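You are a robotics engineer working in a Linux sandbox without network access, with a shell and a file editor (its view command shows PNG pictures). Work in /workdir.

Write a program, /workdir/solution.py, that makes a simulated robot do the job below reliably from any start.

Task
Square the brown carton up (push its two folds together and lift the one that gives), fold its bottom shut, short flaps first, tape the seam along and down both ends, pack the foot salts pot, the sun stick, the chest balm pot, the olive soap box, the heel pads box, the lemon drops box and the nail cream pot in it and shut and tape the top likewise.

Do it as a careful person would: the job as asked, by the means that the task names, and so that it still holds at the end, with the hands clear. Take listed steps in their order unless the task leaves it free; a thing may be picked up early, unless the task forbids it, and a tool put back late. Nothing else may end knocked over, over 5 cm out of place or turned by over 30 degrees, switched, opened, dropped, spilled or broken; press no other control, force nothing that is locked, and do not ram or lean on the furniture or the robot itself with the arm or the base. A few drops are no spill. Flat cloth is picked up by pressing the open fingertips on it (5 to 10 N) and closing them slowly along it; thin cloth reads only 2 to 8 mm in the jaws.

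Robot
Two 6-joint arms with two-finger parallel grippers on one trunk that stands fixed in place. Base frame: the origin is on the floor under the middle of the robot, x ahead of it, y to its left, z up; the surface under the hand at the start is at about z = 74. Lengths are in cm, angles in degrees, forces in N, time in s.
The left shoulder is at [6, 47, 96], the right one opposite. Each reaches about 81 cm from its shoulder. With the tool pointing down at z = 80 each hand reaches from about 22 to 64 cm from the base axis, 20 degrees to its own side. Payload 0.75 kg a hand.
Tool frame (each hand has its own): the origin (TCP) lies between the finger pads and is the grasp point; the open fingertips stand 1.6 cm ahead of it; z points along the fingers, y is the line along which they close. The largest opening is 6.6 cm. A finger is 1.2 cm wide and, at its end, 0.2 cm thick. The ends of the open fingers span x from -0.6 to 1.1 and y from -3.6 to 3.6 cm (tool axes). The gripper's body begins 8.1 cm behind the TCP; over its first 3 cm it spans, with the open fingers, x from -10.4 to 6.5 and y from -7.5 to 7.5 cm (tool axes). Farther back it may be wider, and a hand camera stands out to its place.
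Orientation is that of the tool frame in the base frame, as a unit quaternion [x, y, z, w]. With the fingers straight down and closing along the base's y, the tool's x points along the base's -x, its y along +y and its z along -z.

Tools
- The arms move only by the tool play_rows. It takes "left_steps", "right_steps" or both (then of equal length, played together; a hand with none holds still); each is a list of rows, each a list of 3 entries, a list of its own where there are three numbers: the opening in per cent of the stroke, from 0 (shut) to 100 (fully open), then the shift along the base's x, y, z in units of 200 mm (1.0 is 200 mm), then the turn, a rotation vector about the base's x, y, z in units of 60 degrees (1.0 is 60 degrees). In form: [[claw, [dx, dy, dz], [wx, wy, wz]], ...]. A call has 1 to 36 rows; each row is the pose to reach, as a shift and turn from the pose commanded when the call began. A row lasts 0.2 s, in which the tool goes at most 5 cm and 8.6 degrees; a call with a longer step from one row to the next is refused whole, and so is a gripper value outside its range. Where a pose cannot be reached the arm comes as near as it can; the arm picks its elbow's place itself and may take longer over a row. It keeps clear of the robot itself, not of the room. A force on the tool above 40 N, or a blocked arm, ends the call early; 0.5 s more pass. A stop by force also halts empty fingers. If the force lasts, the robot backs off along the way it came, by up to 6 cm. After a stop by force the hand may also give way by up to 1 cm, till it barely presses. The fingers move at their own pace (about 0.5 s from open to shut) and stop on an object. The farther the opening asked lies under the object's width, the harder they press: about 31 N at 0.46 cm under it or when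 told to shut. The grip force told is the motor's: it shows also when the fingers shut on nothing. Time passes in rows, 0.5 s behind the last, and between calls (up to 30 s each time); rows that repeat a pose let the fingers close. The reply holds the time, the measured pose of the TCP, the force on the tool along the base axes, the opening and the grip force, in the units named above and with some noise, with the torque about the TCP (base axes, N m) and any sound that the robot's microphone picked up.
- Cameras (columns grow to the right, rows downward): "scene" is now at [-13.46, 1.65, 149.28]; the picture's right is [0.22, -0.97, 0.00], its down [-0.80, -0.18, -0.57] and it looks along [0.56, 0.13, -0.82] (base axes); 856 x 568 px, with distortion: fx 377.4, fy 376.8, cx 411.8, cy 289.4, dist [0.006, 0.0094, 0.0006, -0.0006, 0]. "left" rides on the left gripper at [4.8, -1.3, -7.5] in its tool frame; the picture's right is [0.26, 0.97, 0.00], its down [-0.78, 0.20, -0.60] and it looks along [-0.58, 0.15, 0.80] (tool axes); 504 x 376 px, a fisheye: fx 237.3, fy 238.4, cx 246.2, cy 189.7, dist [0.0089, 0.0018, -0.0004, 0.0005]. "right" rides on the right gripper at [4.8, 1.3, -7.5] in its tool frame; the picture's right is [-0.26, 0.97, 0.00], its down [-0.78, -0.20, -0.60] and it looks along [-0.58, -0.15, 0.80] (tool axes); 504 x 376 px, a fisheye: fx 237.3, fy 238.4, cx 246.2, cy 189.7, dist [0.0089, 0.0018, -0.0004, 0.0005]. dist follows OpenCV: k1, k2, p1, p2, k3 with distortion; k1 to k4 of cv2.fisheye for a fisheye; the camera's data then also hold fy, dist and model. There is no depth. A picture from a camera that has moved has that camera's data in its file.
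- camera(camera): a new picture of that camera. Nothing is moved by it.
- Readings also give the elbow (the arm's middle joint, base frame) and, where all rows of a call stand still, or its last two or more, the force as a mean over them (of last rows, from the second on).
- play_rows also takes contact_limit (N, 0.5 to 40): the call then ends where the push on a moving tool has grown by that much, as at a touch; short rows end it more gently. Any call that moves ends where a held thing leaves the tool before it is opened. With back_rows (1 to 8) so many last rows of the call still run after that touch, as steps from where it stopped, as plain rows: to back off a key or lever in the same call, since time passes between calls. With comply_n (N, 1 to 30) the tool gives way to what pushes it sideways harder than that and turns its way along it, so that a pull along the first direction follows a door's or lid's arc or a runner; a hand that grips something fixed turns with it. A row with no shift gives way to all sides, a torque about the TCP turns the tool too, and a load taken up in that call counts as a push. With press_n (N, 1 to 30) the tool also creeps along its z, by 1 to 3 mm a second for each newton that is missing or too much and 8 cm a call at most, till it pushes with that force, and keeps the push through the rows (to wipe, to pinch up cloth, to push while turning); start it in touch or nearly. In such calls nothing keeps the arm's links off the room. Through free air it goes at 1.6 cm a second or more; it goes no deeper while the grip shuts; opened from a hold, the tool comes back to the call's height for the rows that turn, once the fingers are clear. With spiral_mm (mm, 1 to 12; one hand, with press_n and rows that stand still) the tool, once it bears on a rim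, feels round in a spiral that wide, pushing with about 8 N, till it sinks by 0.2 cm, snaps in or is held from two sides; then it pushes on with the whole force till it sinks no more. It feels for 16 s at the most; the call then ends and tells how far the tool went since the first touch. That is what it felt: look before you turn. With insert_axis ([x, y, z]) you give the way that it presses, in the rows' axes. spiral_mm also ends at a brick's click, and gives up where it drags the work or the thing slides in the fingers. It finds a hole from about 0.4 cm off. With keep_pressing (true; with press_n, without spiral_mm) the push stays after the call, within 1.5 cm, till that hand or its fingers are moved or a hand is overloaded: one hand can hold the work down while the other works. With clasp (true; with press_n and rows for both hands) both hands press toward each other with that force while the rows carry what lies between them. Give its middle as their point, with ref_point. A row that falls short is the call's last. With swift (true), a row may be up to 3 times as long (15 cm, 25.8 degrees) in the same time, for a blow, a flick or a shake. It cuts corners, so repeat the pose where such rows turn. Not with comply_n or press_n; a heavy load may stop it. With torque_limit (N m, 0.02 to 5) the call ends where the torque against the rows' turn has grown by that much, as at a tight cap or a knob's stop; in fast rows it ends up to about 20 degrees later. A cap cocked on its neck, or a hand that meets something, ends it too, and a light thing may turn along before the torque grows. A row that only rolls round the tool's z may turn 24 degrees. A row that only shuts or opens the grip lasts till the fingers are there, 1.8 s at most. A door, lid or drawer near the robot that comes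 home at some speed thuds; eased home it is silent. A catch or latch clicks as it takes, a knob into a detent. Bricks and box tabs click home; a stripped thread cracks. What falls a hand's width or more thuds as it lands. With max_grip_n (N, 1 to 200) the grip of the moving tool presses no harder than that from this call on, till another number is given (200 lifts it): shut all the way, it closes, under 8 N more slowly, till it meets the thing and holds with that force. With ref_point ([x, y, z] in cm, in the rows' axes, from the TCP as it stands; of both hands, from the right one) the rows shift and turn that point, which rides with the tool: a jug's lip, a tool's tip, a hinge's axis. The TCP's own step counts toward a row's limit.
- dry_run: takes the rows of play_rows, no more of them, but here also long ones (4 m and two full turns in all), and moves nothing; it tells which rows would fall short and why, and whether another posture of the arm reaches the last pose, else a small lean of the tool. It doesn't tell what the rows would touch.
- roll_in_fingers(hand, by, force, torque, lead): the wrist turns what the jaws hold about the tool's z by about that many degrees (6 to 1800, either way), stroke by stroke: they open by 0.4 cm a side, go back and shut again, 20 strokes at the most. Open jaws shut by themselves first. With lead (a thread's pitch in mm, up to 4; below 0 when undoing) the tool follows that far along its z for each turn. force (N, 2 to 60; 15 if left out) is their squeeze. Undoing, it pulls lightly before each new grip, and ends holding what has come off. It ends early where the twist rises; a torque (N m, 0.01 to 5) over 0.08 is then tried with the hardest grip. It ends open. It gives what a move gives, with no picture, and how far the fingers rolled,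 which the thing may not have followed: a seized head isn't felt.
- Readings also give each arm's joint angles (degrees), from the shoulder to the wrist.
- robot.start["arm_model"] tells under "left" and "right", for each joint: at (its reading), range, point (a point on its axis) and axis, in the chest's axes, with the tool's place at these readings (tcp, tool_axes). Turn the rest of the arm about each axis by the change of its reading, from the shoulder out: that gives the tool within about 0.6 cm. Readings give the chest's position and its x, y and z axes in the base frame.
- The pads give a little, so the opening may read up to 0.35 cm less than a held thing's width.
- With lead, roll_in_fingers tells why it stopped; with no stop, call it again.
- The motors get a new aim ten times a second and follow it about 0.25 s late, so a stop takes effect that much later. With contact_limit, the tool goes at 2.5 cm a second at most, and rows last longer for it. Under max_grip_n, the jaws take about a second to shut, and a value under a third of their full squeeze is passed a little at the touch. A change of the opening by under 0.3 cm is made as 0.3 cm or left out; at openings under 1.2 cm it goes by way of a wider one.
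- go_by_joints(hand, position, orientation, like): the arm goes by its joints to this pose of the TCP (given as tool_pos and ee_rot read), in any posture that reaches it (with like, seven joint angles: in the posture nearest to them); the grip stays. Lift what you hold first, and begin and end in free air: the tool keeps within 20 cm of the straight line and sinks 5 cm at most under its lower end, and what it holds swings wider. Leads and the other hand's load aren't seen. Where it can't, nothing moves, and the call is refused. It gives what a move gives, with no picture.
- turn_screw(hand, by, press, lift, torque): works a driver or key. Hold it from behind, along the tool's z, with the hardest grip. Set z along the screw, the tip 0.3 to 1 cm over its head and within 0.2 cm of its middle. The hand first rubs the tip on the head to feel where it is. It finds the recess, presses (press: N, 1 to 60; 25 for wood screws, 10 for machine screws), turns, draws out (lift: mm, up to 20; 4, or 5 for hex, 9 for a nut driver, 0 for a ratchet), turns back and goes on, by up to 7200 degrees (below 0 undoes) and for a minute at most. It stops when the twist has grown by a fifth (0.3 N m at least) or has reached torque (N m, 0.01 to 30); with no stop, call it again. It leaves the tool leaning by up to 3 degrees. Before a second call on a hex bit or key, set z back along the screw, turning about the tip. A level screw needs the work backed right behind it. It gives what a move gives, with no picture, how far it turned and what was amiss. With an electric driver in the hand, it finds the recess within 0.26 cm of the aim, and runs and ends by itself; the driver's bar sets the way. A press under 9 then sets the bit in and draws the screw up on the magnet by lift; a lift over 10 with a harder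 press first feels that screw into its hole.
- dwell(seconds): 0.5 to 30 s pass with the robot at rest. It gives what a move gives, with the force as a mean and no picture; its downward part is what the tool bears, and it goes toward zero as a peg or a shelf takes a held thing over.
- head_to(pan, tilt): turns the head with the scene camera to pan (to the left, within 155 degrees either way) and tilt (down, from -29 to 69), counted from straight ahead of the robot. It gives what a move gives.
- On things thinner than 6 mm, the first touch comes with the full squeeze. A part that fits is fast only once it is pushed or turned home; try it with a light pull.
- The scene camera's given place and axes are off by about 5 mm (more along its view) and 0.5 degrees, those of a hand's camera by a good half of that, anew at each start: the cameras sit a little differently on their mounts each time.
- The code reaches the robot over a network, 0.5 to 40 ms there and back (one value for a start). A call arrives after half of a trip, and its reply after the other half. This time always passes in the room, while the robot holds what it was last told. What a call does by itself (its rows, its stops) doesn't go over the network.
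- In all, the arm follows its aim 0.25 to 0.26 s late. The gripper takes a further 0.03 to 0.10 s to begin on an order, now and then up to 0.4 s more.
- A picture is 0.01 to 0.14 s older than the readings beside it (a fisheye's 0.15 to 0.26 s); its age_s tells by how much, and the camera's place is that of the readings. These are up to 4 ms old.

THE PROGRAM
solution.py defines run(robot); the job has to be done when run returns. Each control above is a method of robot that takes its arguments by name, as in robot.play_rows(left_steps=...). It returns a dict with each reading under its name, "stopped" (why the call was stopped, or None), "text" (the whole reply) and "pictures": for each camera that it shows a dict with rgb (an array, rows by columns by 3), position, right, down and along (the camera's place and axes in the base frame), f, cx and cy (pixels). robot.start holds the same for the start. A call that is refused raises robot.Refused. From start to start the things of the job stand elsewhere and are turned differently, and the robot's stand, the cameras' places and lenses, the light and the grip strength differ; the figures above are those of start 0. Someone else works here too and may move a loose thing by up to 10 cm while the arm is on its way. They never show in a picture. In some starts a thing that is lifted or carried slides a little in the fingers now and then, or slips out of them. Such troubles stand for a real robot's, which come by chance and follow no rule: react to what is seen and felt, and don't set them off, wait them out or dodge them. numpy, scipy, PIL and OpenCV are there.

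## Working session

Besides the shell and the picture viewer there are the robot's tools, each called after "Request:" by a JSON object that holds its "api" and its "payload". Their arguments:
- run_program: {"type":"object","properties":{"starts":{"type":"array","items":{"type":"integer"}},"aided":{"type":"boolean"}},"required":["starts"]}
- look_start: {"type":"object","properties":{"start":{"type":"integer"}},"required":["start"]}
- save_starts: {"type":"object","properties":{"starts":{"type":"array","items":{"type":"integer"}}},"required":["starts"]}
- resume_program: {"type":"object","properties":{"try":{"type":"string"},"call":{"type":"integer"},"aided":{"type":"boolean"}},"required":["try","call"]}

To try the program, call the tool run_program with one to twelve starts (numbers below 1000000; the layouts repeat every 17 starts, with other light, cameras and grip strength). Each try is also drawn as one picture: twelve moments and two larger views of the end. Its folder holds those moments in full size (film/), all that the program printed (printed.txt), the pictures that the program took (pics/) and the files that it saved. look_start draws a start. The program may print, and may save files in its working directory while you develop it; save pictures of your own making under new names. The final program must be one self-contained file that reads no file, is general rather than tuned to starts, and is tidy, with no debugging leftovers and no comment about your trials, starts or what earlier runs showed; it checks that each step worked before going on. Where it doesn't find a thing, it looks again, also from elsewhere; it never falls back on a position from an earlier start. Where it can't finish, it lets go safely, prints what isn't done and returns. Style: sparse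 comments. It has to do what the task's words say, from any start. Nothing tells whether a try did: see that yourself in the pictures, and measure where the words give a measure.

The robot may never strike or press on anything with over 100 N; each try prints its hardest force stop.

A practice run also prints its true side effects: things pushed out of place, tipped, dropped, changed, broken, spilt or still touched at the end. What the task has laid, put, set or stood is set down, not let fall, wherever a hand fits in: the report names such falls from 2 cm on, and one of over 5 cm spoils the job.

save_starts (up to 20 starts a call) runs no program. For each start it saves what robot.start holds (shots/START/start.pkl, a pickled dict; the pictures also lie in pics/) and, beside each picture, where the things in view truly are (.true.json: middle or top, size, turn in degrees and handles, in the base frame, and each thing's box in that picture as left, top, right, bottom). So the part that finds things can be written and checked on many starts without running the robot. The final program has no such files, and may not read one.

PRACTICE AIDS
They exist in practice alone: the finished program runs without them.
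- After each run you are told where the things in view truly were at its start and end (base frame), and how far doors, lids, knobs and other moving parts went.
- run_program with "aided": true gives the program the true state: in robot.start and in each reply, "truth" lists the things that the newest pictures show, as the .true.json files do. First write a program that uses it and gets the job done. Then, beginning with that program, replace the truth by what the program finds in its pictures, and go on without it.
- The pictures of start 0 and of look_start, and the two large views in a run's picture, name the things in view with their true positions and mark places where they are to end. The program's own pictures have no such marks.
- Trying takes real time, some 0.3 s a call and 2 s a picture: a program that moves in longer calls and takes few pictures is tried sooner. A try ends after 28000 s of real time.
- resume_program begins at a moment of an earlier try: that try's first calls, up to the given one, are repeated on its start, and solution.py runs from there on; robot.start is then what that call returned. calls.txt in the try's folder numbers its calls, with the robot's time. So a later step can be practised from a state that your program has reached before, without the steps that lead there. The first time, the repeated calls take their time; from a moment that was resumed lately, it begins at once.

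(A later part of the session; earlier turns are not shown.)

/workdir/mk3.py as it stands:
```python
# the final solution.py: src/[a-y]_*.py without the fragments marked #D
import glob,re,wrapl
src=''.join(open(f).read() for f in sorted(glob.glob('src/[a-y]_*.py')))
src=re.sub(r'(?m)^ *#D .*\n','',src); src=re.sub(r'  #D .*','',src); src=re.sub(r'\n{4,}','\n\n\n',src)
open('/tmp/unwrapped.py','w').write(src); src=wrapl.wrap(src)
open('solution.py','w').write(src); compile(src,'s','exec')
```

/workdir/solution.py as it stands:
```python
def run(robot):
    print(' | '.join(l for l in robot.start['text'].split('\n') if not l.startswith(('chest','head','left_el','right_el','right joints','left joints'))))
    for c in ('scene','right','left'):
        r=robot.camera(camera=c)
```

```bash
cd /workdir && cat src/a_geom.py && sed -n 1,166p src/b_space.py | grep -n "class View" ; grep -n "def \|^class " src/b_space.py src/f_items.py src/h_goods.py src/l_pack.py src/i_fold.py src/k_turn.py | cut -c1-150
```

```text
"""Squares up, folds, tapes, packs and seals a carton with two soft arms. Units: cm, degrees, N."""
import contextlib
import copy
import functools
import itertools
import math
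import re
import time
from collections import namedtuple

import cv2
import numpy as np
from scipy.optimize import least_squares
from scipy.spatial.distance import cdist
from scipy.spatial.transform import Rotation

SIDE = {'left': 1, 'right': -1}
X, Y, Z = np.eye(3)
Pose = namedtuple('Pose', 'p R grip push', defaults=(None, None))


class Failed(Exception):
    pass


# ---------------------------------------------------------------- geometry

def vec(*a):
    return np.array(a, float)


def unit(v):
    return np.asarray(v, float) / np.linalg.norm(v)


def sin(a):
    return np.sin(np.radians(a))


def cos(a):
    return np.cos(np.radians(a))


def atan(y, x):
    return np.degrees(np.arctan2(y, x))


def wrap(a, period=360):
    return (a + period / 2) % period - period / 2


def turn(rotvec):
    return Rotation.from_rotvec(np.radians(rotvec)).as_matrix()


def turn_of(R):
    return np.degrees(Rotation.from_matrix(R).as_rotvec())


def rx(a):
    c, s = math.cos(math.radians(a)), math.sin(math.radians(a))
    return np.array([[1, 0, 0], [0, c, -s], [0, s, c]])


def ry(a):
    c, s = math.cos(math.radians(a)), math.sin(math.radians(a))
    return np.array([[c, 0, s], [0, 1, 0], [-s, 0, c]])


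def rz(a):
    c, s = math.cos(math.radians(a)), math.sin(math.radians(a))
    return np.array([[c, -s, 0], [s, c, 0], [0, 0, 1]])


def frame(z, y):
    z = unit(z)
    y = unit(y - z * (y @ z))
    return np.column_stack([np.cross(y, z), y, z])


DOWN = frame(-Z, Y)
TIP = 1.6


def tip_at(point, R, grip=None, push=None):
    return Pose(np.asarray(point, float) - TIP * R[:, 2], R, grip, push)


def shifted(pose, by):
    return pose._replace(p=pose.p + by)


103:class View:
src/b_space.py:15:def between_corners(low, high):
src/b_space.py:19:def furniture(middle):
src/b_space.py:27:def hand_balls(pose, grip, fingers=True):
src/b_space.py:33:def carried(balls, pose):
src/b_space.py:37:def padded(balls):
src/b_space.py:42:def gap(balls, blocks):
src/b_space.py:50:def gap_between(a, b):
src/b_space.py:54:def route(free, a, b, detour):
src/b_space.py:56:    def clear(u, v):
src/b_space.py:60:    def length(*way):
src/b_space.py:94:def upright(axes):
src/b_space.py:99:def disc(radius):
src/b_space.py:103:class View:
src/b_space.py:104:    def __init__(self, picture, wood=None):
src/b_space.py:120:    def slopes(self):
src/b_space.py:125:    def shares(self):
src/b_space.py:128:    def hue(self, names):
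src/b_space.py:136:    def hide(self, *blocks):
src/b_space.py:142:    def nudged(self, error):
src/b_space.py:145:    def project(self, points, eye=None):
src/b_space.py:162:    def rays(self, pixels):
src/f_items.py:13:def hue_maps(view, wood):
src/f_items.py:26:def wood_tone(views, board):
src/f_items.py:33:def sample(image, pixels, outside=0):
src/f_items.py:40:def scattered(best, spread, rng):
src/f_items.py:45:class Item:
src/f_items.py:48:    def __init__(self, name, size, mark, *bands):
src/f_items.py:77:    def tilt(self):
src/f_items.py:80:    def lose(self, near):
src/f_items.py:83:    def block(self):
src/f_items.py:86:    def held(self, tool, hold):
src/f_items.py:93:    def likeness(self, view, centres, axes, outline=True):
src/f_items.py:117:    def shows_in(self, view):
src/f_items.py:120:    def posed(self, x, floor):
src/f_items.py:128:    def best_pose(self, views, floor, crowd, spread, rounds):
src/f_items.py:140:    def fit(self, views, floor, near, within=2.5):
src/f_items.py:156:    def adjust(self, views, spread, about):
src/f_items.py:169:    def track(self, view):
src/f_items.py:176:    def hold_seen(self, view, tool, hold):
src/f_items.py:184:    def likely_places(self, view, floor, count=3):
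src/f_items.py:199:    def balls(self):
src/f_items.py:205:    def holds(self):
src/f_items.py:217:    def width(self, R):
src/f_items.py:221:def goods():
src/h_goods.py:15:def packing_holds(item):
src/h_goods.py:21:def held_at(item, hold, swing=0):
src/h_goods.py:26:def pick_way(pick):
src/h_goods.py:31:class Porter(Bench):
src/h_goods.py:32:    def leeway(self, arm, way, blocks, least=.2):
src/h_goods.py:42:    def picks(self, item, arm, swing):
src/h_goods.py:57:    def put_at(self, item, hold, R, place, loose=1.8):
src/h_goods.py:63:    def is_stored(self, item):
src/h_goods.py:68:    def free_places(self, item, arm, xs, ys):
src/h_goods.py:73:    def packing_hold(self, item):
src/h_goods.py:82:    def plan_move(self, item, stands, swing):
src/h_goods.py:102:    def carrying(self, arm):
src/h_goods.py:105:    def take(self, item, move):
src/h_goods.py:124:    def bring(self, item, move):
src/h_goods.py:141:    def set_down(self, item, move, hold, put):
src/h_goods.py:157:    def holding(self, item, move):
src/h_goods.py:174:    def shift(self, item, stands):
src/h_goods.py:187:    def let_go(self, arm):
src/h_goods.py:199:    def persevere(self, item, done, step, tries=6):
src/h_goods.py:213:    def store(self, item):
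src/h_goods.py:217:    def clear_bench(self):
src/l_pack.py:5:class Packer(Turner):
src/l_pack.py:6:    def place_in_carton(self, item, hold, planned):
src/l_pack.py:12:    def hand_over(self, item):
src/l_pack.py:18:    def put_in(self, item, planned):
src/l_pack.py:34:    def is_packed(self, item):
src/l_pack.py:38:    def pack(self, item):
src/l_pack.py:45:    def pack_all(self):
src/i_fold.py:14:def flipped(way):
src/i_fold.py:18:def pinch_way(pose, grip=4.5, back=8):
src/i_fold.py:23:def on_flap(flap, bend, lean=0, along=0, radius=5.2, grip=0, tilt=None):
src/i_fold.py:30:def overbend(rest, goal):
src/i_fold.py:35:def twisting(flap, rest, goal, lean, tilt):
src/i_fold.py:37:    def pinch(bend, tilt=None):
src/i_fold.py:46:def straddling(k, inward, up, roll=0, grip=STROKE, press=0, pitch=32):
src/i_fold.py:53:def latching_way(k, rest):
src/i_fold.py:57:    def touch(bend, off=.6):
src/i_fold.py:69:def poking(k, slant, out, radius, off):
src/i_fold.py:77:def bending_out(rest, goal):
src/i_fold.py:84:def bending_in(rest, goal):
src/i_fold.py:89:def over_flaps(x, y, z, press=0, inward=0):
src/i_fold.py:95:def sweeping(rest, force):
src/i_fold.py:97:    def touch(bend, off=.2, push=0):
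src/i_fold.py:105:class Folder(Porter):
src/i_fold.py:106:    def note_carton(self, carton):
src/i_fold.py:110:    def watch(self, *arms):
src/i_fold.py:116:    def see_carton(self, *arms):
src/i_fold.py:126:    def both(self, way, **how):
src/i_fold.py:130:    def follow(self, ways, part, **how):
src/i_fold.py:133:    def roomiest(self, arm, ways, enough=1.2, touched=('carton',), spare=lambda way: np.inf):
src/i_fold.py:146:    def beside(self, flap, way):
src/i_fold.py:151:    def approach(self, **ways):
src/i_fold.py:162:    def open_out(self, fork, strength, rest=0):
src/i_fold.py:166:        def tips(k, y, z, inward=0, up=0):
src/i_fold.py:171:        def swing(angle, inward=0, up=0):
src/i_fold.py:175:        def off(pose, k, out, up=0):
src/i_fold.py:178:        def at_fold(k, inward=0, down=9):
src/i_fold.py:199:    def see_tube(self):
src/i_fold.py:201:        def tube(skew, slid):
src/i_fold.py:212:    def square_up(self):
src/i_fold.py:228:    def carry(self, arm, flap, holds, goal):
src/i_fold.py:252:    def stand_up(self):
src/i_fold.py:262:    def twist(self, flap, goal):
src/i_fold.py:281:    def poke(self, bending, goals):
src/i_fold.py:297:    def set_long_flaps(self, goal, least, most):
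src/i_fold.py:311:    def borne(self, *arms):
src/i_fold.py:315:    def hold_down(self, *steps, speed=1.2):
src/i_fold.py:318:    def press_shut(self):
src/i_fold.py:329:    def latching_ways(self):
src/i_fold.py:336:    def crease_far_flap(self):
src/i_fold.py:351:    def fold_flaps(self):
src/i_fold.py:367:    def lift_off(self):
src/i_fold.py:373:    def reopened(self):
src/i_fold.py:379:    def make_ready_to_fold(self):
src/k_turn.py:9:def cupping(k, middle, R, pitch, out=0, force=0):
src/k_turn.py:17:def clasping_way(k, start, goal, over):
src/k_turn.py:33:class Turner(Taper):
src/k_turn.py:34:    def clasped(self):
src/k_turn.py:39:    def clasp_and_move(self, goals):
src/k_turn.py:43:        def ways_to(goal):
src/k_turn.py:46:        def leeway(goal):
src/k_turn.py:71:    def turn_over(self):
src/k_turn.py:76:    def is_workable(self):
src/k_turn.py:83:    def put_in_place(self, roughly=False):
```

```bash
cd /workdir && cat src/dev.py && cat e2.py && cat fin.py
```

```text
import pickle, base64, zlib
np.set_printoptions(precision=2, suppress=True, linewidth=160)
def fm(v, n=1): return '(' + ','.join(f'{x:.{n}f}' for x in v) + ')'
say=print
def print(*a,**k):
    with open('log.txt','a') as o: say(*a,file=o,**k)
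    if a and isinstance(a[0],str) and a[0][:4] in ('STOP','SHOR','Once'): say(*[str(x)[:90] for x in a])
class Spy:
    """dev wrapper: keeps the newest truth, logs everything"""
    def __init__(s, robot): s.merge = None; s._r = robot; s.start = robot.start; s.Refused = robot.Refused; s.T = {}; s.last = robot.start; s.n = CALL0; s.tag = ''; s.note(robot.start)
    def note(s, r):
        if r.get('truth'): s.T = {t['name'].replace('brown carton ', ''): t for t in r['truth']}
        if s.merge is not None and r.get('truth'): s.merge.update(s.T)
        if 'time_s' in r: s.last = r
    def __getattr__(s, k):
        f = getattr(s._r, k)
        def g(**a):
            r = f(**a); s.n += 1; s.note(r)
            if r.get('stopped'): print('STOP', s.n, r['stopped'][:150])
            for key in r:
                if 'reach' in key: print('SHORT', s.n, key[:10], r[key])
            if k == 'camera':
                c = r['pictures'][a['camera']]
                with open('shots.pkl', 'ab') as o: pickle.dump((s.n, s.tag, a['camera'], {**c, 'rgb': cv2.imencode('.png', c['rgb'])[1]}, r.get('truth'), {k: v for k, v in s.last.items() if k not in ('pictures', 'text', 'truth')}), o)
            return r
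        return g
def flatten(o,seen):
    if isinstance(o,(Spy,View)): return None
    if isinstance(o,tuple) and hasattr(o,'_fields'): return ('#T',type(o).__name__,[flatten(x,seen) for x in o])
    if type(o).__name__ in globals() and hasattr(o,'__dict__') and not isinstance(o,np.ndarray):
        if id(o) in seen: return ('#R',id(o))
        seen.add(id(o)); return ('#O',type(o).__name__,id(o),{k:flatten(v,seen) for k,v in o.__dict__.items() if not callable(v)})
    if isinstance(o,dict): return {k:flatten(v,seen) for k,v in o.items()}
    if isinstance(o,(list,tuple)): return type(o)(flatten(x,seen) for x in o)
    return o
def unflatten(o,seen):
    if isinstance(o,tuple) and o and isinstance(o[0],str) and o[0][:1]=='#':
        if o[0]=='#T': return globals()[o[1]](*[unflatten(x,seen) for x in o[2]])
        if o[0]=='#R': return seen[o[1]]
        x=seen[o[2]]=object.__new__(globals()[o[1]]); x.__dict__.update({k:unflatten(v,seen) for k,v in o[3].items()}); return x
    if isinstance(o,dict): return {k:unflatten(v,seen) for k,v in o.items()}
    if isinstance(o,(list,tuple)): return type(o)(unflatten(x,seen) for x in o)
    return o
def save(j,name): pickle.dump((j.body.robot.n,flatten(j,set())),open(f'ck_{name}.pkl','wb'))
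def restore(blob,robot):
    j=unflatten(pickle.loads(zlib.decompress(base64.b64decode(blob)))[1],{}); j.body.robot=robot; return j
def flaps(b):
    return ' '.join(f"{''.join(w[0] for w in n.split()[:2])}={t['now']:.0f}" for n, t in sorted(b.robot.T.items()) if 'flap' in n)
def tbox(b, end='bottom'):
    T = b.robot.T; P = {k: vec(*T[f'{k} {end} flap']['pivot']) for k in ('left', 'right', 'front', 'back') if f'{k} {end} flap' in T}
    if 'left' in P and 'right' in P: c = (P['left'] + P['right']) / 2; n = unit((P['left'] - P['right']) * vec(1, 1, 0))
    else: c = (P['front'] + P['back']) / 2 - .4 * Z; n = unit(np.cross(Z, P['back'] - P['front']))
    return c, n * np.sign(n @ vec(-.5, 1, 0))
def guntrue(b):
    t = b.robot.T['red tape gun']; h = vec(*t['handles'][0]); d = unit(vec(*t['centre']) - h)
    w = unit(np.cross(d, -b.right.pose.R[:, 1])); u = turn(-10.2 * w) @ d; G = np.column_stack([u, np.cross(w, u), w])
    return h + 23.5 * u - 3.3 * G[:, 1], G
END='bottom'
def tcart(T):
    """true state from the truth list: walls and flaps"""
    s=''
    for n in ('left wall','right wall'):
        if n in T: s=f"a={T[n]['now']:.0f}"; break
    else:
        if 'back wall' in T: s=f"a={180-T['back wall']['now']:.0f}"
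    s+=' '+' '.join(f"{''.join(w[0] for w in n.split()[:2])}={t['now']:.0f}" for n,t in sorted(T.items()) if 'flap' in n and (abs(t['now'])>1.5 or END in n))
    if 'brown carton' in T: t=T['brown carton']; s+=f" C{t['centre']} y{t['yaw']} t{t['tilt']}"
    return s
def dev(j,tag,cam='scene'):
    r=j.body.robot; r.tag=tag; r.camera(camera=cam)
    print(r.n,tag,*[f"{a.side[0]}{fm(a.pose.p-a.aim.p)}o{a.opening:.1f}" for a in (j.left,j.right)],tcart(r.T),*j.body.sounds); j.body.sounds=[]
Job.dev=dev
_see=Folder.see_carton
def see_logged(j,*arms):
    r=j.body.robot; r.tag='seen'; r.merge={}; c=_see(j,*arms); T,r.merge=r.merge,None; print(r.n,'seen',fm(j.carton.numbers),f'{j.score:.0f} |',tcart(T)); arms or save(j,f'c{r.n}'); return c
Folder.see_carton=see_logged
def seen(j,*arms): return j.see_carton(*arms)
def gunlog(j,tag):
    r=j.body.robot; r.tag=str(tag); r.camera(camera='scene'); c=j.carton; a=j.right; h=j.gun_hold
    s=f'{r.n} {tag} read{fm((a.pose.p+a.pose.R@(-h.p@h.R)-c.top)@c.R)}'
    try:
        c1,n1=tbox(j.body,END)
        if 'left '+END+' flap' not in r.T and not ('front '+END+' flap' in r.T): raise KeyError
        j.tb=c1,n1
    except KeyError: c1,n1=getattr(j,'tb',(c.top,c.R[:,1]))
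    if 'red tape gun' in r.T:
        o,G=guntrue(j.body); B=np.column_stack([np.cross(n1,Z),n1,Z]); u=G[:,0]@B; ut=G[:,0]@a.pose.R
        s+=f' true{fm((o-c1)@B)} lean{atan(-u[1],-u[2]):.0f} side{57*u[0]:.0f} droop{atan(ut[2],ut[0]):.0f} box{fm(((c1-c.top)@c.R)[:2])}'
    print(s,flaps(j.body)[:17],*j.body.sounds); j.body.sounds=[]
_take=Body.take
def take_logged(s,reply):
    row=[]
    for h,a in s.arms.items():
        q=np.delete(vec(*reply[h+'_joint angles']),2); qc=min(inverse(h,a.sent.p,a.sent.R) or [q],key=lambda x:np.abs(wrap(x-q)).max())
        if h+'_ft_force' in reply: row.append((h,q,wrap(qc-q),vec(*reply[h+'_ft_force']),vec(*reply[h+'_wrist_torque']),a.aim.push))
    if isinstance(s.robot,Spy):
        with open('forces.pkl','ab') as o: pickle.dump((s.robot.n,reply['stopped'],row),o)
    return _take(s,reply)
Body.take=take_logged
_track=Item.track
def track_logged(it,view):
    was=it.centre; ok=_track(it,view); JOB and itemlog(JOB,it,was,ok); return ok
Item.track=track_logged; JOB=None
def itemlog(j,it,was,ok):
    r=j.body.robot; t=r.T.get(it.name); R=j.carton.R if j.carton else np.eye(3)
    print(r.n,it.name[:4],ok,f'{it.score:.2f}',fm(it.centre),'seen',fm((it.centre-was)@R),f'tilt{it.tilt:.0f}',*(['true',fm((vec(*t['centre'])+(CX,0,0)-was)@R),f"tilt{t['tilt']}"] if t else []))
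CX=-.3
def cartonlog(j,c,score,views):
    r=j.body.robot; print(r.n,'carton',fm(c.numbers),f'{score:.0f}',r.T.get('inside',{}).get('top'),r.T.get('inside',{}).get('yaw'))
def holdlog(j,it,arm,hold,h):
    r=j.body.robot; P=arm.pose; a,b=it.held(P,hold),it.held(P,h); t=r.T.get(it.name)
    print(r.n,'hold',it.name[:4],f'{it.score:.2f} o{arm.opening:.1f}',fm((b.centre-a.centre)@P.R),f'tilt{b.tilt:.0f}',*(['true',fm((vec(*t['centre'])+(CX,0,0)-a.centre)@P.R),f"tilt{t['tilt']}"] if t else []))
_pers=Porter.persevere
def pers(j,*a):
    ok=_pers(j,*a); save(j,f'c{j.body.robot.n}'); return ok
Porter.persevere=pers
def safe(f):
    def g(*a):
        try: return f(*a)
        except Exception as e: print('logger',f.__name__,repr(e))
    return g
itemlog,holdlog,cartonlog,gunlog,tcart=map(safe,(itemlog,holdlog,cartonlog,gunlog,tcart)); Job.dev=safe(dev)
_inspect=Bench.inspect
def inspect_logged(j,it,view):
    r=j.body.robot; r.tag='inspect'; ok=_inspect(j,it,view); t=r.T.get(it.name); print(r.n,'inspect',it.name[:4],ok,fm(it.centre),f'tilt{it.tilt:.0f}',*([t['centre'],t['tilt']] if t else [])); return ok
Bench.inspect=inspect_logged
def run(robot):
    global END,JOB
    robot=Spy(robot); j=restore(STATE,robot) if STATE else Job(robot); JOB=j; S=j.stages(); j.stage=getattr(j,'stage',0)
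    for k,v in vars(Job(robot)).items(): vars(j).setdefault(k,v)
    for it in j.items: vars(it).setdefault('lost_at',None)
    try:
        while j.stage<min(len(S),UNTIL):
            END='top' if j.stage>4 else 'bottom'; print('==',S[j.stage][0]); t=j.do(S[j.stage][1])
            if t: raise t
            j.stage+=1; save(j,f's{j.stage}')
    except Exception as e:
        import traceback; print(traceback.format_exc()); say('FAILED',j.stage,repr(e),[f.name for f in traceback.extract_tb(e.__traceback__)][1:])
    say('stage',j.stage,'call',robot.n,f'cpu {time.process_time():.0f}')
# fin.py run: per start the packed carton (last hand view before closing) and the closing looks at the top strip
from PIL import Image, ImageDraw
import sys,glob,re
rows=[]
for d in sorted(glob.glob(f'runs/{sys.argv[1]}_start*'),key=lambda s:int(s.split('start')[1])):
    if len(sys.argv)>2 and d.split('start')[1] not in sys.argv[2:]: continue
    P=sorted(glob.glob(d+'/pics/*.png'),key=lambda f:int(re.search(r'/(\d+)_[a-z]*.png',f)[1])); cam=[re.search(r'_([a-z]*).png',f)[1] for f in P]; num=[int(re.search(r'/(\d+)_[a-z]*.png',f)[1]) for f in P]
    # the looks at the tape: scene right after a triple, then left, right
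    T=[i for i in range(3,len(P)-2) if cam[i-3:i+3]==['scene','left','right','scene','left','right'] and num[i]==num[i-1]+1]
    # the last look into the carton: scene, left, right triple that follows the last lone right view
    K=[i for i in range(2,len(P)-1) if cam[i-2:i+1]==['right','scene','right'] and num[i-1]==num[i-2]+1]
    pick=[T[0]+1,T[0]+2,K[-1] if K else 0,T[-1]+1,T[-1]+2,T[-1]] if T else []
    ims=[]
    for i in pick:
        im=Image.open(P[i]).convert('RGB')
        if cam[i]=='scene': im=im.crop((330,170,650,409))
        im=im.resize((300,224),Image.LANCZOS); ImageDraw.Draw(im).text((3,3),d[5:]+' '+P[i].split('/')[-1],fill='yellow'); ims.append(im)
    rows.append(ims)
M=Image.new('RGB',(1800,224*len(rows)))
for r,ims in enumerate(rows):
    for c,im in enumerate(ims): M.paste(im,(300*c,224*r))
M.save('v/a.png')
```

```bash
cd /workdir && sed -n 90,166p src/b_space.py && sed -n 1,44p src/f_items.py && sed -n 93,119p src/f_items.py && sed -n 185,225p src/h_goods.py && sed -n 105,161p src/i_fold.py && sed -n 365,390p src/i_fold.py
```

```text
UNSEEN = .4


def upright(axes):
    u, _, v = np.linalg.svd(axes)
    return u @ v


def disc(radius):
    return cv2.getStructuringElement(cv2.MORPH_ELLIPSE, (2 * radius + 1,) * 2)


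class View:
    def __init__(self, picture, wood=None):
        self.rgb, self.wood, self.hues = picture['rgb'], wood, {}
        self.p = vec(*picture['position'])
        self.R = upright(np.column_stack([picture[k] for k in ('right', 'down', 'along')]))
        self.focal = vec(picture['f'], picture['fy'])
        self.middle = vec(picture['cx'], picture['cy'])
        self.dist = vec(*picture['dist'])
        self.fisheye = picture['model'] == 'fisheye'
        level = np.log(cv2.GaussianBlur(self.rgb.astype(np.float32), (0, 0), .7) + 12)
        red, green, blue = np.moveaxis(level, -1, 0)
        self.tone = np.dstack([level.mean(2), 2 * (red - green), 1.5 * (green - blue)])
        greenish = self.tone[..., 2] - self.tone[..., 1] > .45
        dark = (self.rgb.max(2) < .36 * np.percentile(self.rgb.max(2), 90)) & ~greenish
        self.clear = 1 - cv2.dilate(cv2.morphologyEx(dark.astype(np.uint8), cv2.MORPH_OPEN, disc(5)), disc(3))

    def slopes(self):
        dx, dy = (cv2.Sobel(self.tone, cv2.CV_32F, *order, scale=1 / 8) * self.clear[..., None] for order in ((1, 0), (0, 1)))
        return np.dstack([(dx * dx).sum(2), (dx * dy).sum(2), (dy * dy).sum(2)])

    def shares(self):
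        return hue_maps(self, self.wood)

    def hue(self, names):
        """How far each pixel has one of these hues; where something else is in front, that is left open."""
        if names not in self.hues:
            others = sum(self.shares[name] for name in GAUDY - set(names))
            share = sum(self.shares[name] for name in names) + UNSEEN * others
            self.hues[names] = np.where(self.clear, share, np.float32(UNSEEN))
        return self.hues[names]

    def hide(self, *blocks):
        for block in blocks:
            corners = block.centre + (CUBE * block.half) @ block.axes.T
            if ((corners - self.p) @ self.R[:, 2] > 1).all():
                cv2.fillConvexPoly(self.clear, cv2.convexHull(self.project(corners).astype(np.int32)), 0)

    def nudged(self, error):
        return self.p + error[:3], turn(error[3:]) @ self.R

    def project(self, points, eye=None):
        p, R = eye or (self.p, self.R)
        x, y, z = np.moveaxis((np.asarray(points, float) - p) @ R, -1, 0)
        k = self.dist
        if self.fisheye:
            r = np.hypot(x, y) + 1e-9
            t = np.arctan2(r, z)
            s = t * (1 + t ** 2 * (k[0] + t ** 2 * (k[1] + t ** 2 * (k[2] + t ** 2 * k[3])))) / r
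            u, v = x * s, y * s
        else:
            x, y = x / np.maximum(z, 1e-3), y / np.maximum(z, 1e-3)
            r2 = np.minimum(x * x + y * y, 4)
            s = 1 + r2 * (k[0] + r2 * (k[1] + r2 * k[4]))
            u = x * s + 2 * k[2] * x * y + k[3] * (r2 + 2 * x * x)
            v = y * s + k[2] * (r2 + 2 * y * y) + 2 * k[3] * x * y
        return np.stack([u, v], -1) * self.focal + self.middle

    def rays(self, pixels):
        K = np.array([[self.focal[0], 0, self.middle[0]], [0, self.focal[1], self.middle[1]], [0, 0, 1]])
        undo = cv2.fisheye.undistortPoints if self.fisheye else cv2.undistortPoints
        flat = undo(np.asarray(pixels, float).reshape(-1, 1, 2), K, self.dist)[:, 0]
        return np.column_stack([flat, np.ones(len(flat))]) @ self.R.T


# ---------------------------------------------------------------- finding the goods

HUES = {'blue': [(-.65, -.75), (-.9, -.95), (-1.15, -1.1)], 'purple': [(-.03, -.7), (.1, -.9), (.28, -1.2)],
        'pink': [(.38, -.4), (.6, -.55), (.42, -.66)], 'green': [(-.36, .33), (-.55, .3)],
        'yellow': [(.05, .75), (-.05, 1.05), (.15, 1.1)], 'orange': [(.65, .65), (.5, .5), (.7, .85)],
        'red': [(.65, -.15), (1, -.05), (1.4, .1)], 'white': [(-.2, -.3)],
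        'grey': [(-.39, -.45)], 'wood': [(0, 0), (.1, .03), (-.1, -.08), (.25, .18)]}
GAUDY = {'blue', 'purple', 'pink', 'green', 'yellow'}


def hue_maps(view, wood):
    """How far each pixel has each hue; wood is the board's own tone for this camera."""
    tone = view.tone - wood
    like = {name: np.max([np.exp(-((tone[..., 1] - a) ** 2 + (tone[..., 2] - b) ** 2) / .035) for a, b in hues], 0)
            for name, hues in HUES.items()}
    bright = np.clip((tone[..., 0] - .25) / .15, 0, 1)
    like['white'], like['grey'] = like['white'] + like['grey'] * bright, like['grey'] * (1 - bright)
    shaded = np.clip(-tone[..., 0] / .15, 0, 1) * np.clip((-.05 - tone[..., 1] - tone[..., 2]) / .08, 0, 1)
    like['white'], like['wood'] = like['white'] + .6 * like['wood'] * shaded, like['wood'] * (1 - .6 * shaded)
    total = sum(like.values()) + 1e-3
    return {name: (share / total).astype(np.float32) for name, share in like.items()}


def wood_tone(views, board):
    spots = np.array([(x, y, BOARD) for x in range(-12, 17, 2) for y in range(-44, 45, 2) if abs(y) > 19])
    spots = spots @ rz(board[2]).T + (*board[:2], 0)
    return np.median(np.vstack([sample(view.tone, view.project(spots))[sample(view.clear, view.project(spots)) > 0]
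                                for view in views]), 0)


def sample(image, pixels, outside=0):
    flat = pixels.reshape(-1, 2).astype(np.float32)
    grid = np.resize(flat, (len(flat) // 1000 + 1, 1000, 2))
    values = cv2.remap(image, grid, None, cv2.INTER_LINEAR, borderValue=(outside,) * 3)
    return values.reshape(-1, *image.shape[2:])[:len(flat)].reshape(*pixels.shape[:-1], *image.shape[2:])


def scattered(best, spread, rng):
    """The best rows so far, and a new crowd round them that favours the first ones."""
    return np.vstack([best, best[(len(best) * rng.random(150) ** 1.5).astype(int)] + rng.normal(0, spread, (150, 6))])


    def likeness(self, view, centres, axes, outline=True):
        """How well each of these poses explains a view: about 1 for the colour, and as much for the outline."""
        pixels = view.project(centres[:, None] + self.corners @ axes.transpose(0, 2, 1))
        eye = np.einsum('hi,hij->hj', view.p - centres, axes)
        distance = np.linalg.norm(eye, axis=1)
        facing = ((eye[:, None] - self.face_middles) * self.faces).sum(2) / distance[:, None]
        area = facing.clip(0)[:, self.spot_face] / np.bincount(self.spot_face)[self.spot_face]
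        at, painted = self.spots @ pixels, np.zeros(area.shape)
        for i, hues in enumerate(self.hues):
            painted[:, self.spot_band == i] = sample(view.hue(hues), at[:, self.spot_band == i], UNSEEN)
        nearness = distance.mean() / distance
        score = ((2 * painted - .9) * area).sum(1) * nearness ** 2 / (self.size[0] * self.size[2])
        if not outline:
            return score
        a, b = pixels[:, self.rims[:, 0]], pixels[:, self.rims[:, 1]]
        length = np.linalg.norm(b - a, axis=2) + 1e-6
        nx, ny = np.moveaxis((b - a)[..., ::-1] * (1, -1) / length[..., None], -1, 0)[..., None]
        length = length * (facing[:, self.rims[:, 2]] * facing[:, self.rims[:, 3]] < 0)
        along = a[:, :, None] + (b - a)[:, :, None] * vec(.12, .38, .62, .88)[:, None]
        xx, xy, yy = np.moveaxis(sample(view.slopes, along), -1, 0)
        edge = np.sqrt((xx * nx * nx + 2 * xy * nx * ny + yy * ny * ny).clip(0))
        usual = 2 * (self.size[0] + self.size[2]) * view.focal[0] / distance.mean()
        return score + ((2 * edge / (edge + .07) - .5).mean(2) * length).sum(1) / usual

    def shows_in(self, view):
        return self.likeness(view, self.centre[None], self.axes[None])[0] > .5

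            self.set_down(item, move, hold, self.put_at(item, hold, R, planned.centre[:2]))

    def let_go(self, arm):
        """Backs off after a mishap. What is still held is lowered till it stands."""
        body = self.body
        if self.carrying(arm):
            drop = min(gap(carried(arm.holds, arm.pose), body.furniture[:2]), 30)
            body.move(arm, shifted(arm.pose, -drop * Z), speed=.5, options={'contact_limit': 8})
        body.move(arm, arm.aim._replace(grip=STROKE, push=None))
        arm.empty()
        for back in pick_way(arm.aim)[::-2]:
            if arm.follow(arm.q, [back])[1] > 0 and body.move(arm, back, speed=2):
                break

    def persevere(self, item, done, step, tries=6):
        """Takes steps with an item till it is done; says whether it is."""
        for _ in range(tries):
            try:
                if not item.known:
                    self.find(item)
                if not done(item):
                    step(item)
                if done(item):
                    return True
            except Failed as trouble:
                print(f'Once more: {trouble}.')
        return False

    def store(self, item):
        self.shift(item, lambda arm: self.free_places(item, arm, range(13, -17, -2), (42, 51.5)) +
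                   self.free_places(item, arm, (13, 11, -11, -13), (34.5,)))

    def clear_bench(self):
        """Stands all the goods out of the carton's way."""
        for look in (True, True, False):
            if look:
                self.take_stock()
            farthest_first = sorted(self.items, key=lambda item: -item.centre[0] if item.views else 0)
            left = [item for item in farthest_first if not self.persevere(item, self.is_stored, self.store, 4)]
        if left:
            raise Failed(f'the {left[0].name} could not be cleared out of the way')
class Folder(Porter):
    def note_carton(self, carton):
        self.carton = carton
        self.body.things['carton'] = carton.block()

    def watch(self, *arms):
        """Draws these hands back to where they overlook the carton; returns their views and the head's."""
        for arm in arms:
            self.body.travel(arm, WATCH[arm.side])
        return [self.look()] + [self.look(arm) for arm in arms]

    def see_carton(self, *arms):
        """Finds the carton near where it should be; looks again, and farther round, if it doesn't show well."""
        for within in (1, 2):
            views = self.watch(*arms or (self.left, self.right))
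            carton, score = self.carton.found(views, within)  #D self.score = score
            if score > CONVINCING[carton.stance] * len(views) and carton.skew < 76:
                self.note_carton(carton)
                return views
        raise Failed('the carton is not to be made out')

    def both(self, way, **how):
        """Moves both hands; the way is a function of the arm."""
        return self.body.go(**{arm.side: way(arm) for arm in (self.left, self.right)}, **how)

    def follow(self, ways, part, **how):
        return self.body.go(**{side: way[part] for side, way in ways.items()}, **how)

    def roomiest(self, arm, ways, enough=1.2, touched=('carton',), spare=lambda way: np.inf):
        """The first of these ways that leaves the arm enough room, else the one that leaves most."""
        blocks, best, most = self.body.obstacles(*touched), None, 0
        for way in ways:
            room_left = min(enough, spare(way))
            if room_left > most:
                room_left = min(room_left, self.leeway(arm, way, blocks, most))
            if room_left > most:
                best, most = way, room_left
        if best is None:
            raise Failed(f'the {arm.side} arm has no room at the {next(iter(touched))}')
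        return best

    def beside(self, flap, way):
        """The room between a hand that works on this flap and the other flaps."""
        others = [self.carton.flap_block(other) for other in range(4) if other != flap]
        return min(gap(hand_balls(pose, pose.grip), others) for pose in filled(way))

    def approach(self, **ways):
        """Brings the hands to where their ways begin, from above if there is no plain route."""
        body = self.body
        for side, way in ways.items():
            try:
                body.travel(body.arms[side], way[0], way[1:])
            except Failed:
                body.travel(body.arms[side], shifted(way[0], 9 * Z), way)
                body.move(body.arms[side], way[0])
        body.settle(*(body.arms[side] for side in ways))

        return latched and self.press_shut()

    def lift_off(self):
        """Draws the left hand away, if it lies on the long flaps."""
        x, y, z = (self.left.tip - self.carton.top) @ self.carton.R
        if math.hypot(x, y, z) < 9:
            self.hold_down((x, y, z + .5), (x + 1.5, y, max(z, 1) + 3), (14, 4, 12))

    def reopened(self):
        """Lets go of flaps that are not fast, and sees how they have sprung back."""
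        self.lift_off()
        self.note_carton(self.carton.with_flaps((20, 45, 20, 45)))
        self.see_carton()

    def make_ready_to_fold(self):
        """Gets the long flaps out of the short ones' way, and braces the open tube by creasing those."""
        self.put_in_place(roughly=True)
        if self.carton.flaps[[LEFT, RIGHT]].min() > DOWN_ALREADY and self.carton.flaps[[FAR, NEAR]].max() > 12:
            return
        self.set_long_flaps(4, -1.7 if self.carton.flaps[[LEFT, RIGHT]].min() < 12 else -15, 14)
        for flap in (LEFT, RIGHT) * 3 * (self.carton.stance == 'bottom up'):
            if self.carton.flaps[flap] < 12 and not self.twist(flap, 22):
                self.set_long_flaps(7, 3, 14)
        if self.carton.stance == 'bottom up' and self.carton.flaps[[LEFT, RIGHT]].min() < 12:
            raise Failed('the short flaps do not bend')
        self.put_in_place()
```

```bash
cd /workdir && python fin.py 118 && ls runs/118_start32 runs/118_start32/pics | head -20
```

```text
runs/118_start32:
calls.txt
film
film.png
pics
printed.txt
solution.py

runs/118_start32/pics:
000_left.json
000_left.png
000_right.json
000_right.png
000_scene.json
000_scene.png
009_scene.json
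009_scene.png
012_left.json
012_left.png
016_left.json
```

View /workdir/v/a.png

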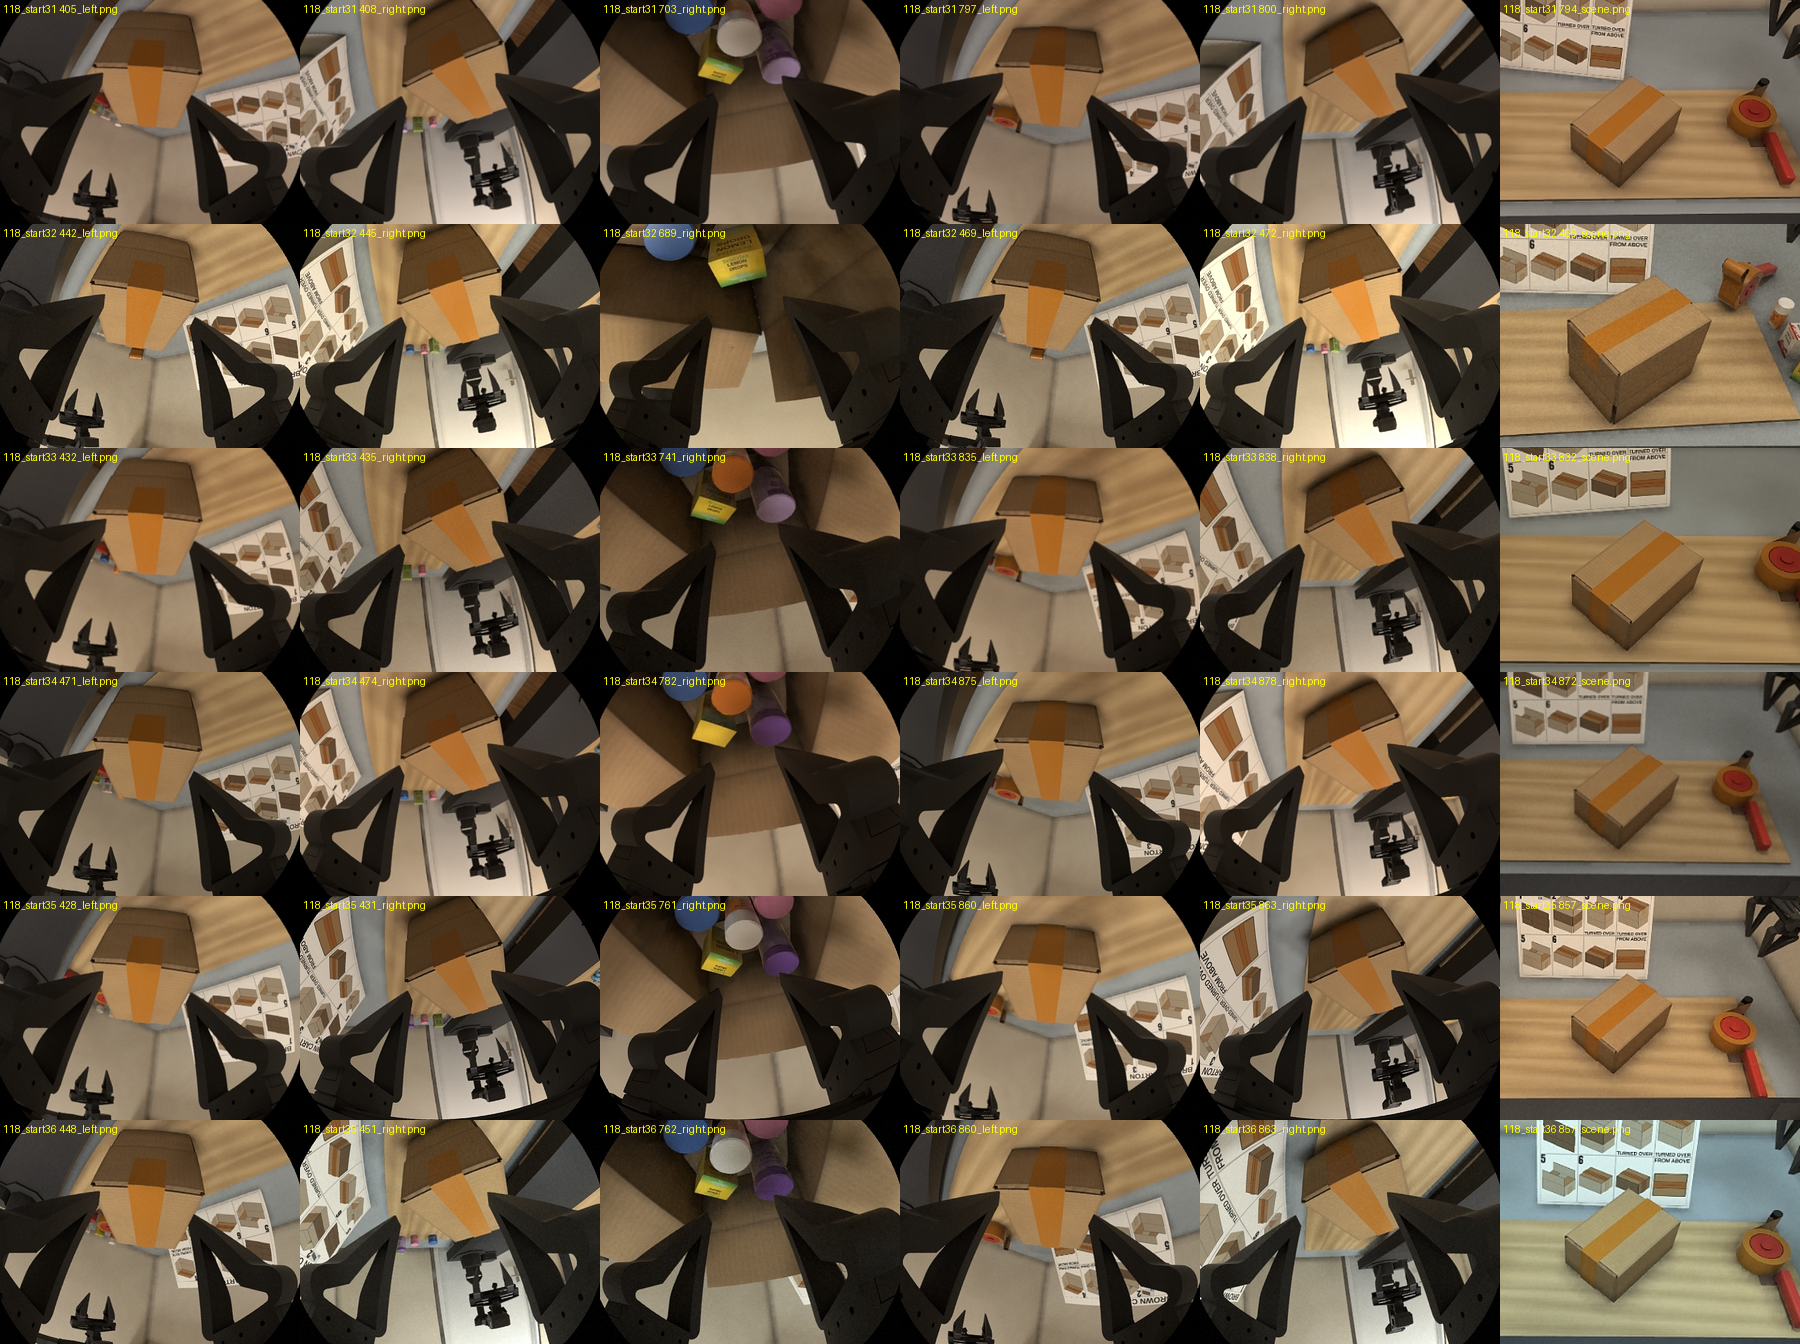

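```bash
cd /workdir && python mk3.py && wc -l solution.py && cat mk2.py && cat L.py | head -40 && ls runs/117* runs/115* | head -60 | tr '\n' ' ' && sed -n 18,21p src/i_fold.py && grep -n "WATCH =" -A2 src/*.py && grep -n "FIRM" src/*.py | head -3
```

```text
2452 solution.py
import sys,glob,pickle,base64,zlib
# mk2.py [run start checkpoint]: solution.py = src/[a-y]_*.py + dev.py + e2.py
src=''.join(open(f).read() for f in sorted(glob.glob('src/[a-y]_*.py')))
import os,re
src=re.sub(r'(?m)^( *)#D ',r'\1',src).replace('  #D ','; ')
st='STATE=None\nCALL0=0\nFROM=None\n'
if len(sys.argv)>3:
    run=glob.glob(f'runs/{sys.argv[1].zfill(3)}_start{sys.argv[2]}')[0]; raw=open(f'{run}/ck_{sys.argv[3]}.pkl','rb').read(); n=pickle.loads(raw)[0]
    st=f'STATE={base64.b64encode(zlib.compress(raw))!r}\nCALL0={n}\nFROM={sys.argv[3]!r}\n'; print('resume',run[5:],n)
open('solution.py','w').write(src+open('src/dev.py').read()+st+f"UNTIL={os.environ.get('UNTIL',99)}\n"+open('e2.py').read())
import glob
import re
exec(re.sub(r'(?m)^( *)#D ',r'\1',''.join(open(f).read() for f in sorted(glob.glob('/workdir/src/[a-y]_*.py')))).replace('  #D ','; '))
CALL0=0
exec(open('/workdir/src/dev.py').read())
print=say
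from PIL import Image
from mont import mont
def shots(run):
    run=glob.glob(f'/workdir/runs/{str(run).zfill(3)}*')[0]; out=[]
    with open(run+'/shots.pkl','rb') as f:
        while True:
            try: n,tag,cam,c,tr,r=pickle.load(f)
            except EOFError: return out
            c['rgb']=cv2.imdecode(c['rgb'],1); out.append((n,tag,cam,c,tr,r))
import tools
def view(S,target=(36,-9,92),f=700,w=504,h=376,cols=3):
    mont([tools.upright(s[3],list(target),f=f,w=w,h=h) if s[2]=='scene' else Image.fromarray(s[3]['rgb']).resize((w,h)) for s in S],'/workdir/v/a.png',cols,labels=[f'{s[0]} {s[1]}' for s in S])
HAND=np.array([(0,3.6,1.6),(0,-3.6,1.6)]+[(x,y,z) for x in (-2.5,2.5) for y in (-7.5,7.5) for z in (-8.1,-11)]+[(6.5,y,z) for y in (-2,2) for z in (-7.5,-11)]+[(-10.4,y,z) for y in (-3,3) for z in (-9,-15)]+[(x,y,-20) for x in (-4,4) for y in (-4,4)])
def clear(P):
    W=P.p+HAND@P.R.T; plat=np.maximum(W[:,0]-18.5,W[:,2]-83.3).min()
    return min(plat,(W[2:,2]-74.9).min())
def track(side,way,q=None,first=None):
    Q=[]
    for P in way:
        S=postures(side,P.p,P.R)
        if not S: return None
        q=(S[first or 0] if q is None else min(S,key=lambda s:np.abs(s-q).max())); Q.append(q)
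    return np.array(Q)
def marg(side,way):
    best=-99
    for f in (0,1):
        Q=track(side,way,first=f)
        if Q is not None: best=max(best,min(min(room(q) for q in Q),60-np.abs(np.diff(Q,axis=0)).max() if len(Q)>1 else 99))
    return best
def yawn(y): return vec(-sin(y),cos(y),0)

def shots(run,start=None):
    run=sorted(glob.glob(f'/workdir/runs/{str(run).zfill(3)}_start{"*" if start is None else start}'))[0]; out=[]
    with open(run+'/shots.pkl','rb') as f:
runs/115_start25: calls.txt ck_c102.pkl ck_c127.pkl ck_c151.pkl ck_c172.pkl ck_c206.pkl ck_c226.pkl ck_c339.pkl ck_c383.pkl ck_c405.pkl ck_c426.pkl ck_c442.pkl ck_c533.pkl ck_c80.pkl ck_s1.pkl ck_s2.pkl ck_s3.pkl ck_s4.pkl ck_s5.pkl film film.png forces.pkl log.txt pics printed.txt shots.pkl solution.py  runs/117_start26: calls.txt ck_c109.pkl ck_c137.pkl ck_c161.pkl ck_c181.pkl ck_c204.pkl ck_c207.pkl ck_c210.pkl ck_c256.pkl ck_c274.pkl ck_c296.pkl ck_c313.pkl ck_c329.pkl ck_c420.pkl ck_c453.pkl ck_c470.pkl ck_c488.pkl ck_c529.pkl ck_c571.pkl ck_c593.pkl ck_c615.pkl ck_c657.pkl ck_c701.pkl ck_c724.pkl ck_c742.pkl ck_c82.pkl ck_c834.pkl ck_s1.pkl ck_s2.pkl ck_s3.pkl def pinch_way(pose, grip=4.5, back=8):
    pose = pose._replace(grip=grip)
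    return [shifted(pose, -back * pose.R[:, 2]), pose]

src/i_fold.py:11:WATCH = {'left': Pose(vec(34, 21, 109), rz(-80) @ ry(-10) @ DOWN, STROKE), 'right': Pose(vec(40, -37, 109), rz(90) @ ry(-10) @ DOWN, STROKE)}
src/i_fold.py-12-
src/i_fold.py-13-
src/h_goods.py:6:GENTLE, FIRM = {'max_grip_n': 12}, {'max_grip_n': 200}
src/i_fold.py:241:        self.body.move(arm, way[1], speed=1.5, options=FIRM)
src/i_fold.py:270:        body.move(arm, way[1], speed=2, options=FIRM)
```

```bash
cd /workdir && ls -t c*.py | head -3 && cat c67.py | head -40; cat ed.py; nproc
```

```text
cd.py
cn.py
c67.py
import re,sys,glob,numpy as np
for f in sorted(sum((glob.glob(f'runs/{r}_start*/log.txt') for r in sys.argv[1:]),[])):
    L=open(f).read().split('\n'); out=f[5:].split('/')[0].replace('_start','.')
    def tr(l):
        m=re.search(r'C\[(.*?)\] y(\S+)',l)
        if not m: return None
        c=np.array(eval(m[1])[:2]); y=np.radians(float(m[2])+90); s=1 if eval(m[1])[2]>85 else -1
        return np.r_[c+s*7.5*np.array([np.cos(y),np.sin(y)]),np.degrees(y)]
    num=lambda l:np.array(eval(re.search(r'\(.*?\)',l)[0]))[:3]
    for i,l in enumerate(L):
        if l.startswith('refit'):
            s=[x for x in L[:i] if ' seen ' in x][-1]; t=tr(L[i-1]); s0=[x for x in L[:i] if ' seen ' in x][-2]
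            if t is None or tr(s0) is None: continue
            b=num(s0)-tr(s0)
            out+=' | '+' '.join('(%.1f,%.1f,%.0f)'%tuple(num(x)-t-b) for x in (s,l))
    print(out.replace('-0.0','0').replace('0.','.'))
def sub(f,a,b):
    f='src/'+f+'.py' if '.' not in f else f
    s=open(f).read(); assert s.count(a)==1,(f,s.count(a),a); open(f,'w').write(s.replace(a,b))
def cut(f,a,b,new):
    """replaces from a up to (not including) b; b=None: to the end"""
    f='src/'+f+'.py' if '.' not in f else f
    s=open(f).read(); assert s.count(a)==1,(f,s.count(a),a); i=s.index(a); k=len(s) if b is None else s.index(b,i+1); open(f,'w').write(s[:i]+new+s[k:])
2
```

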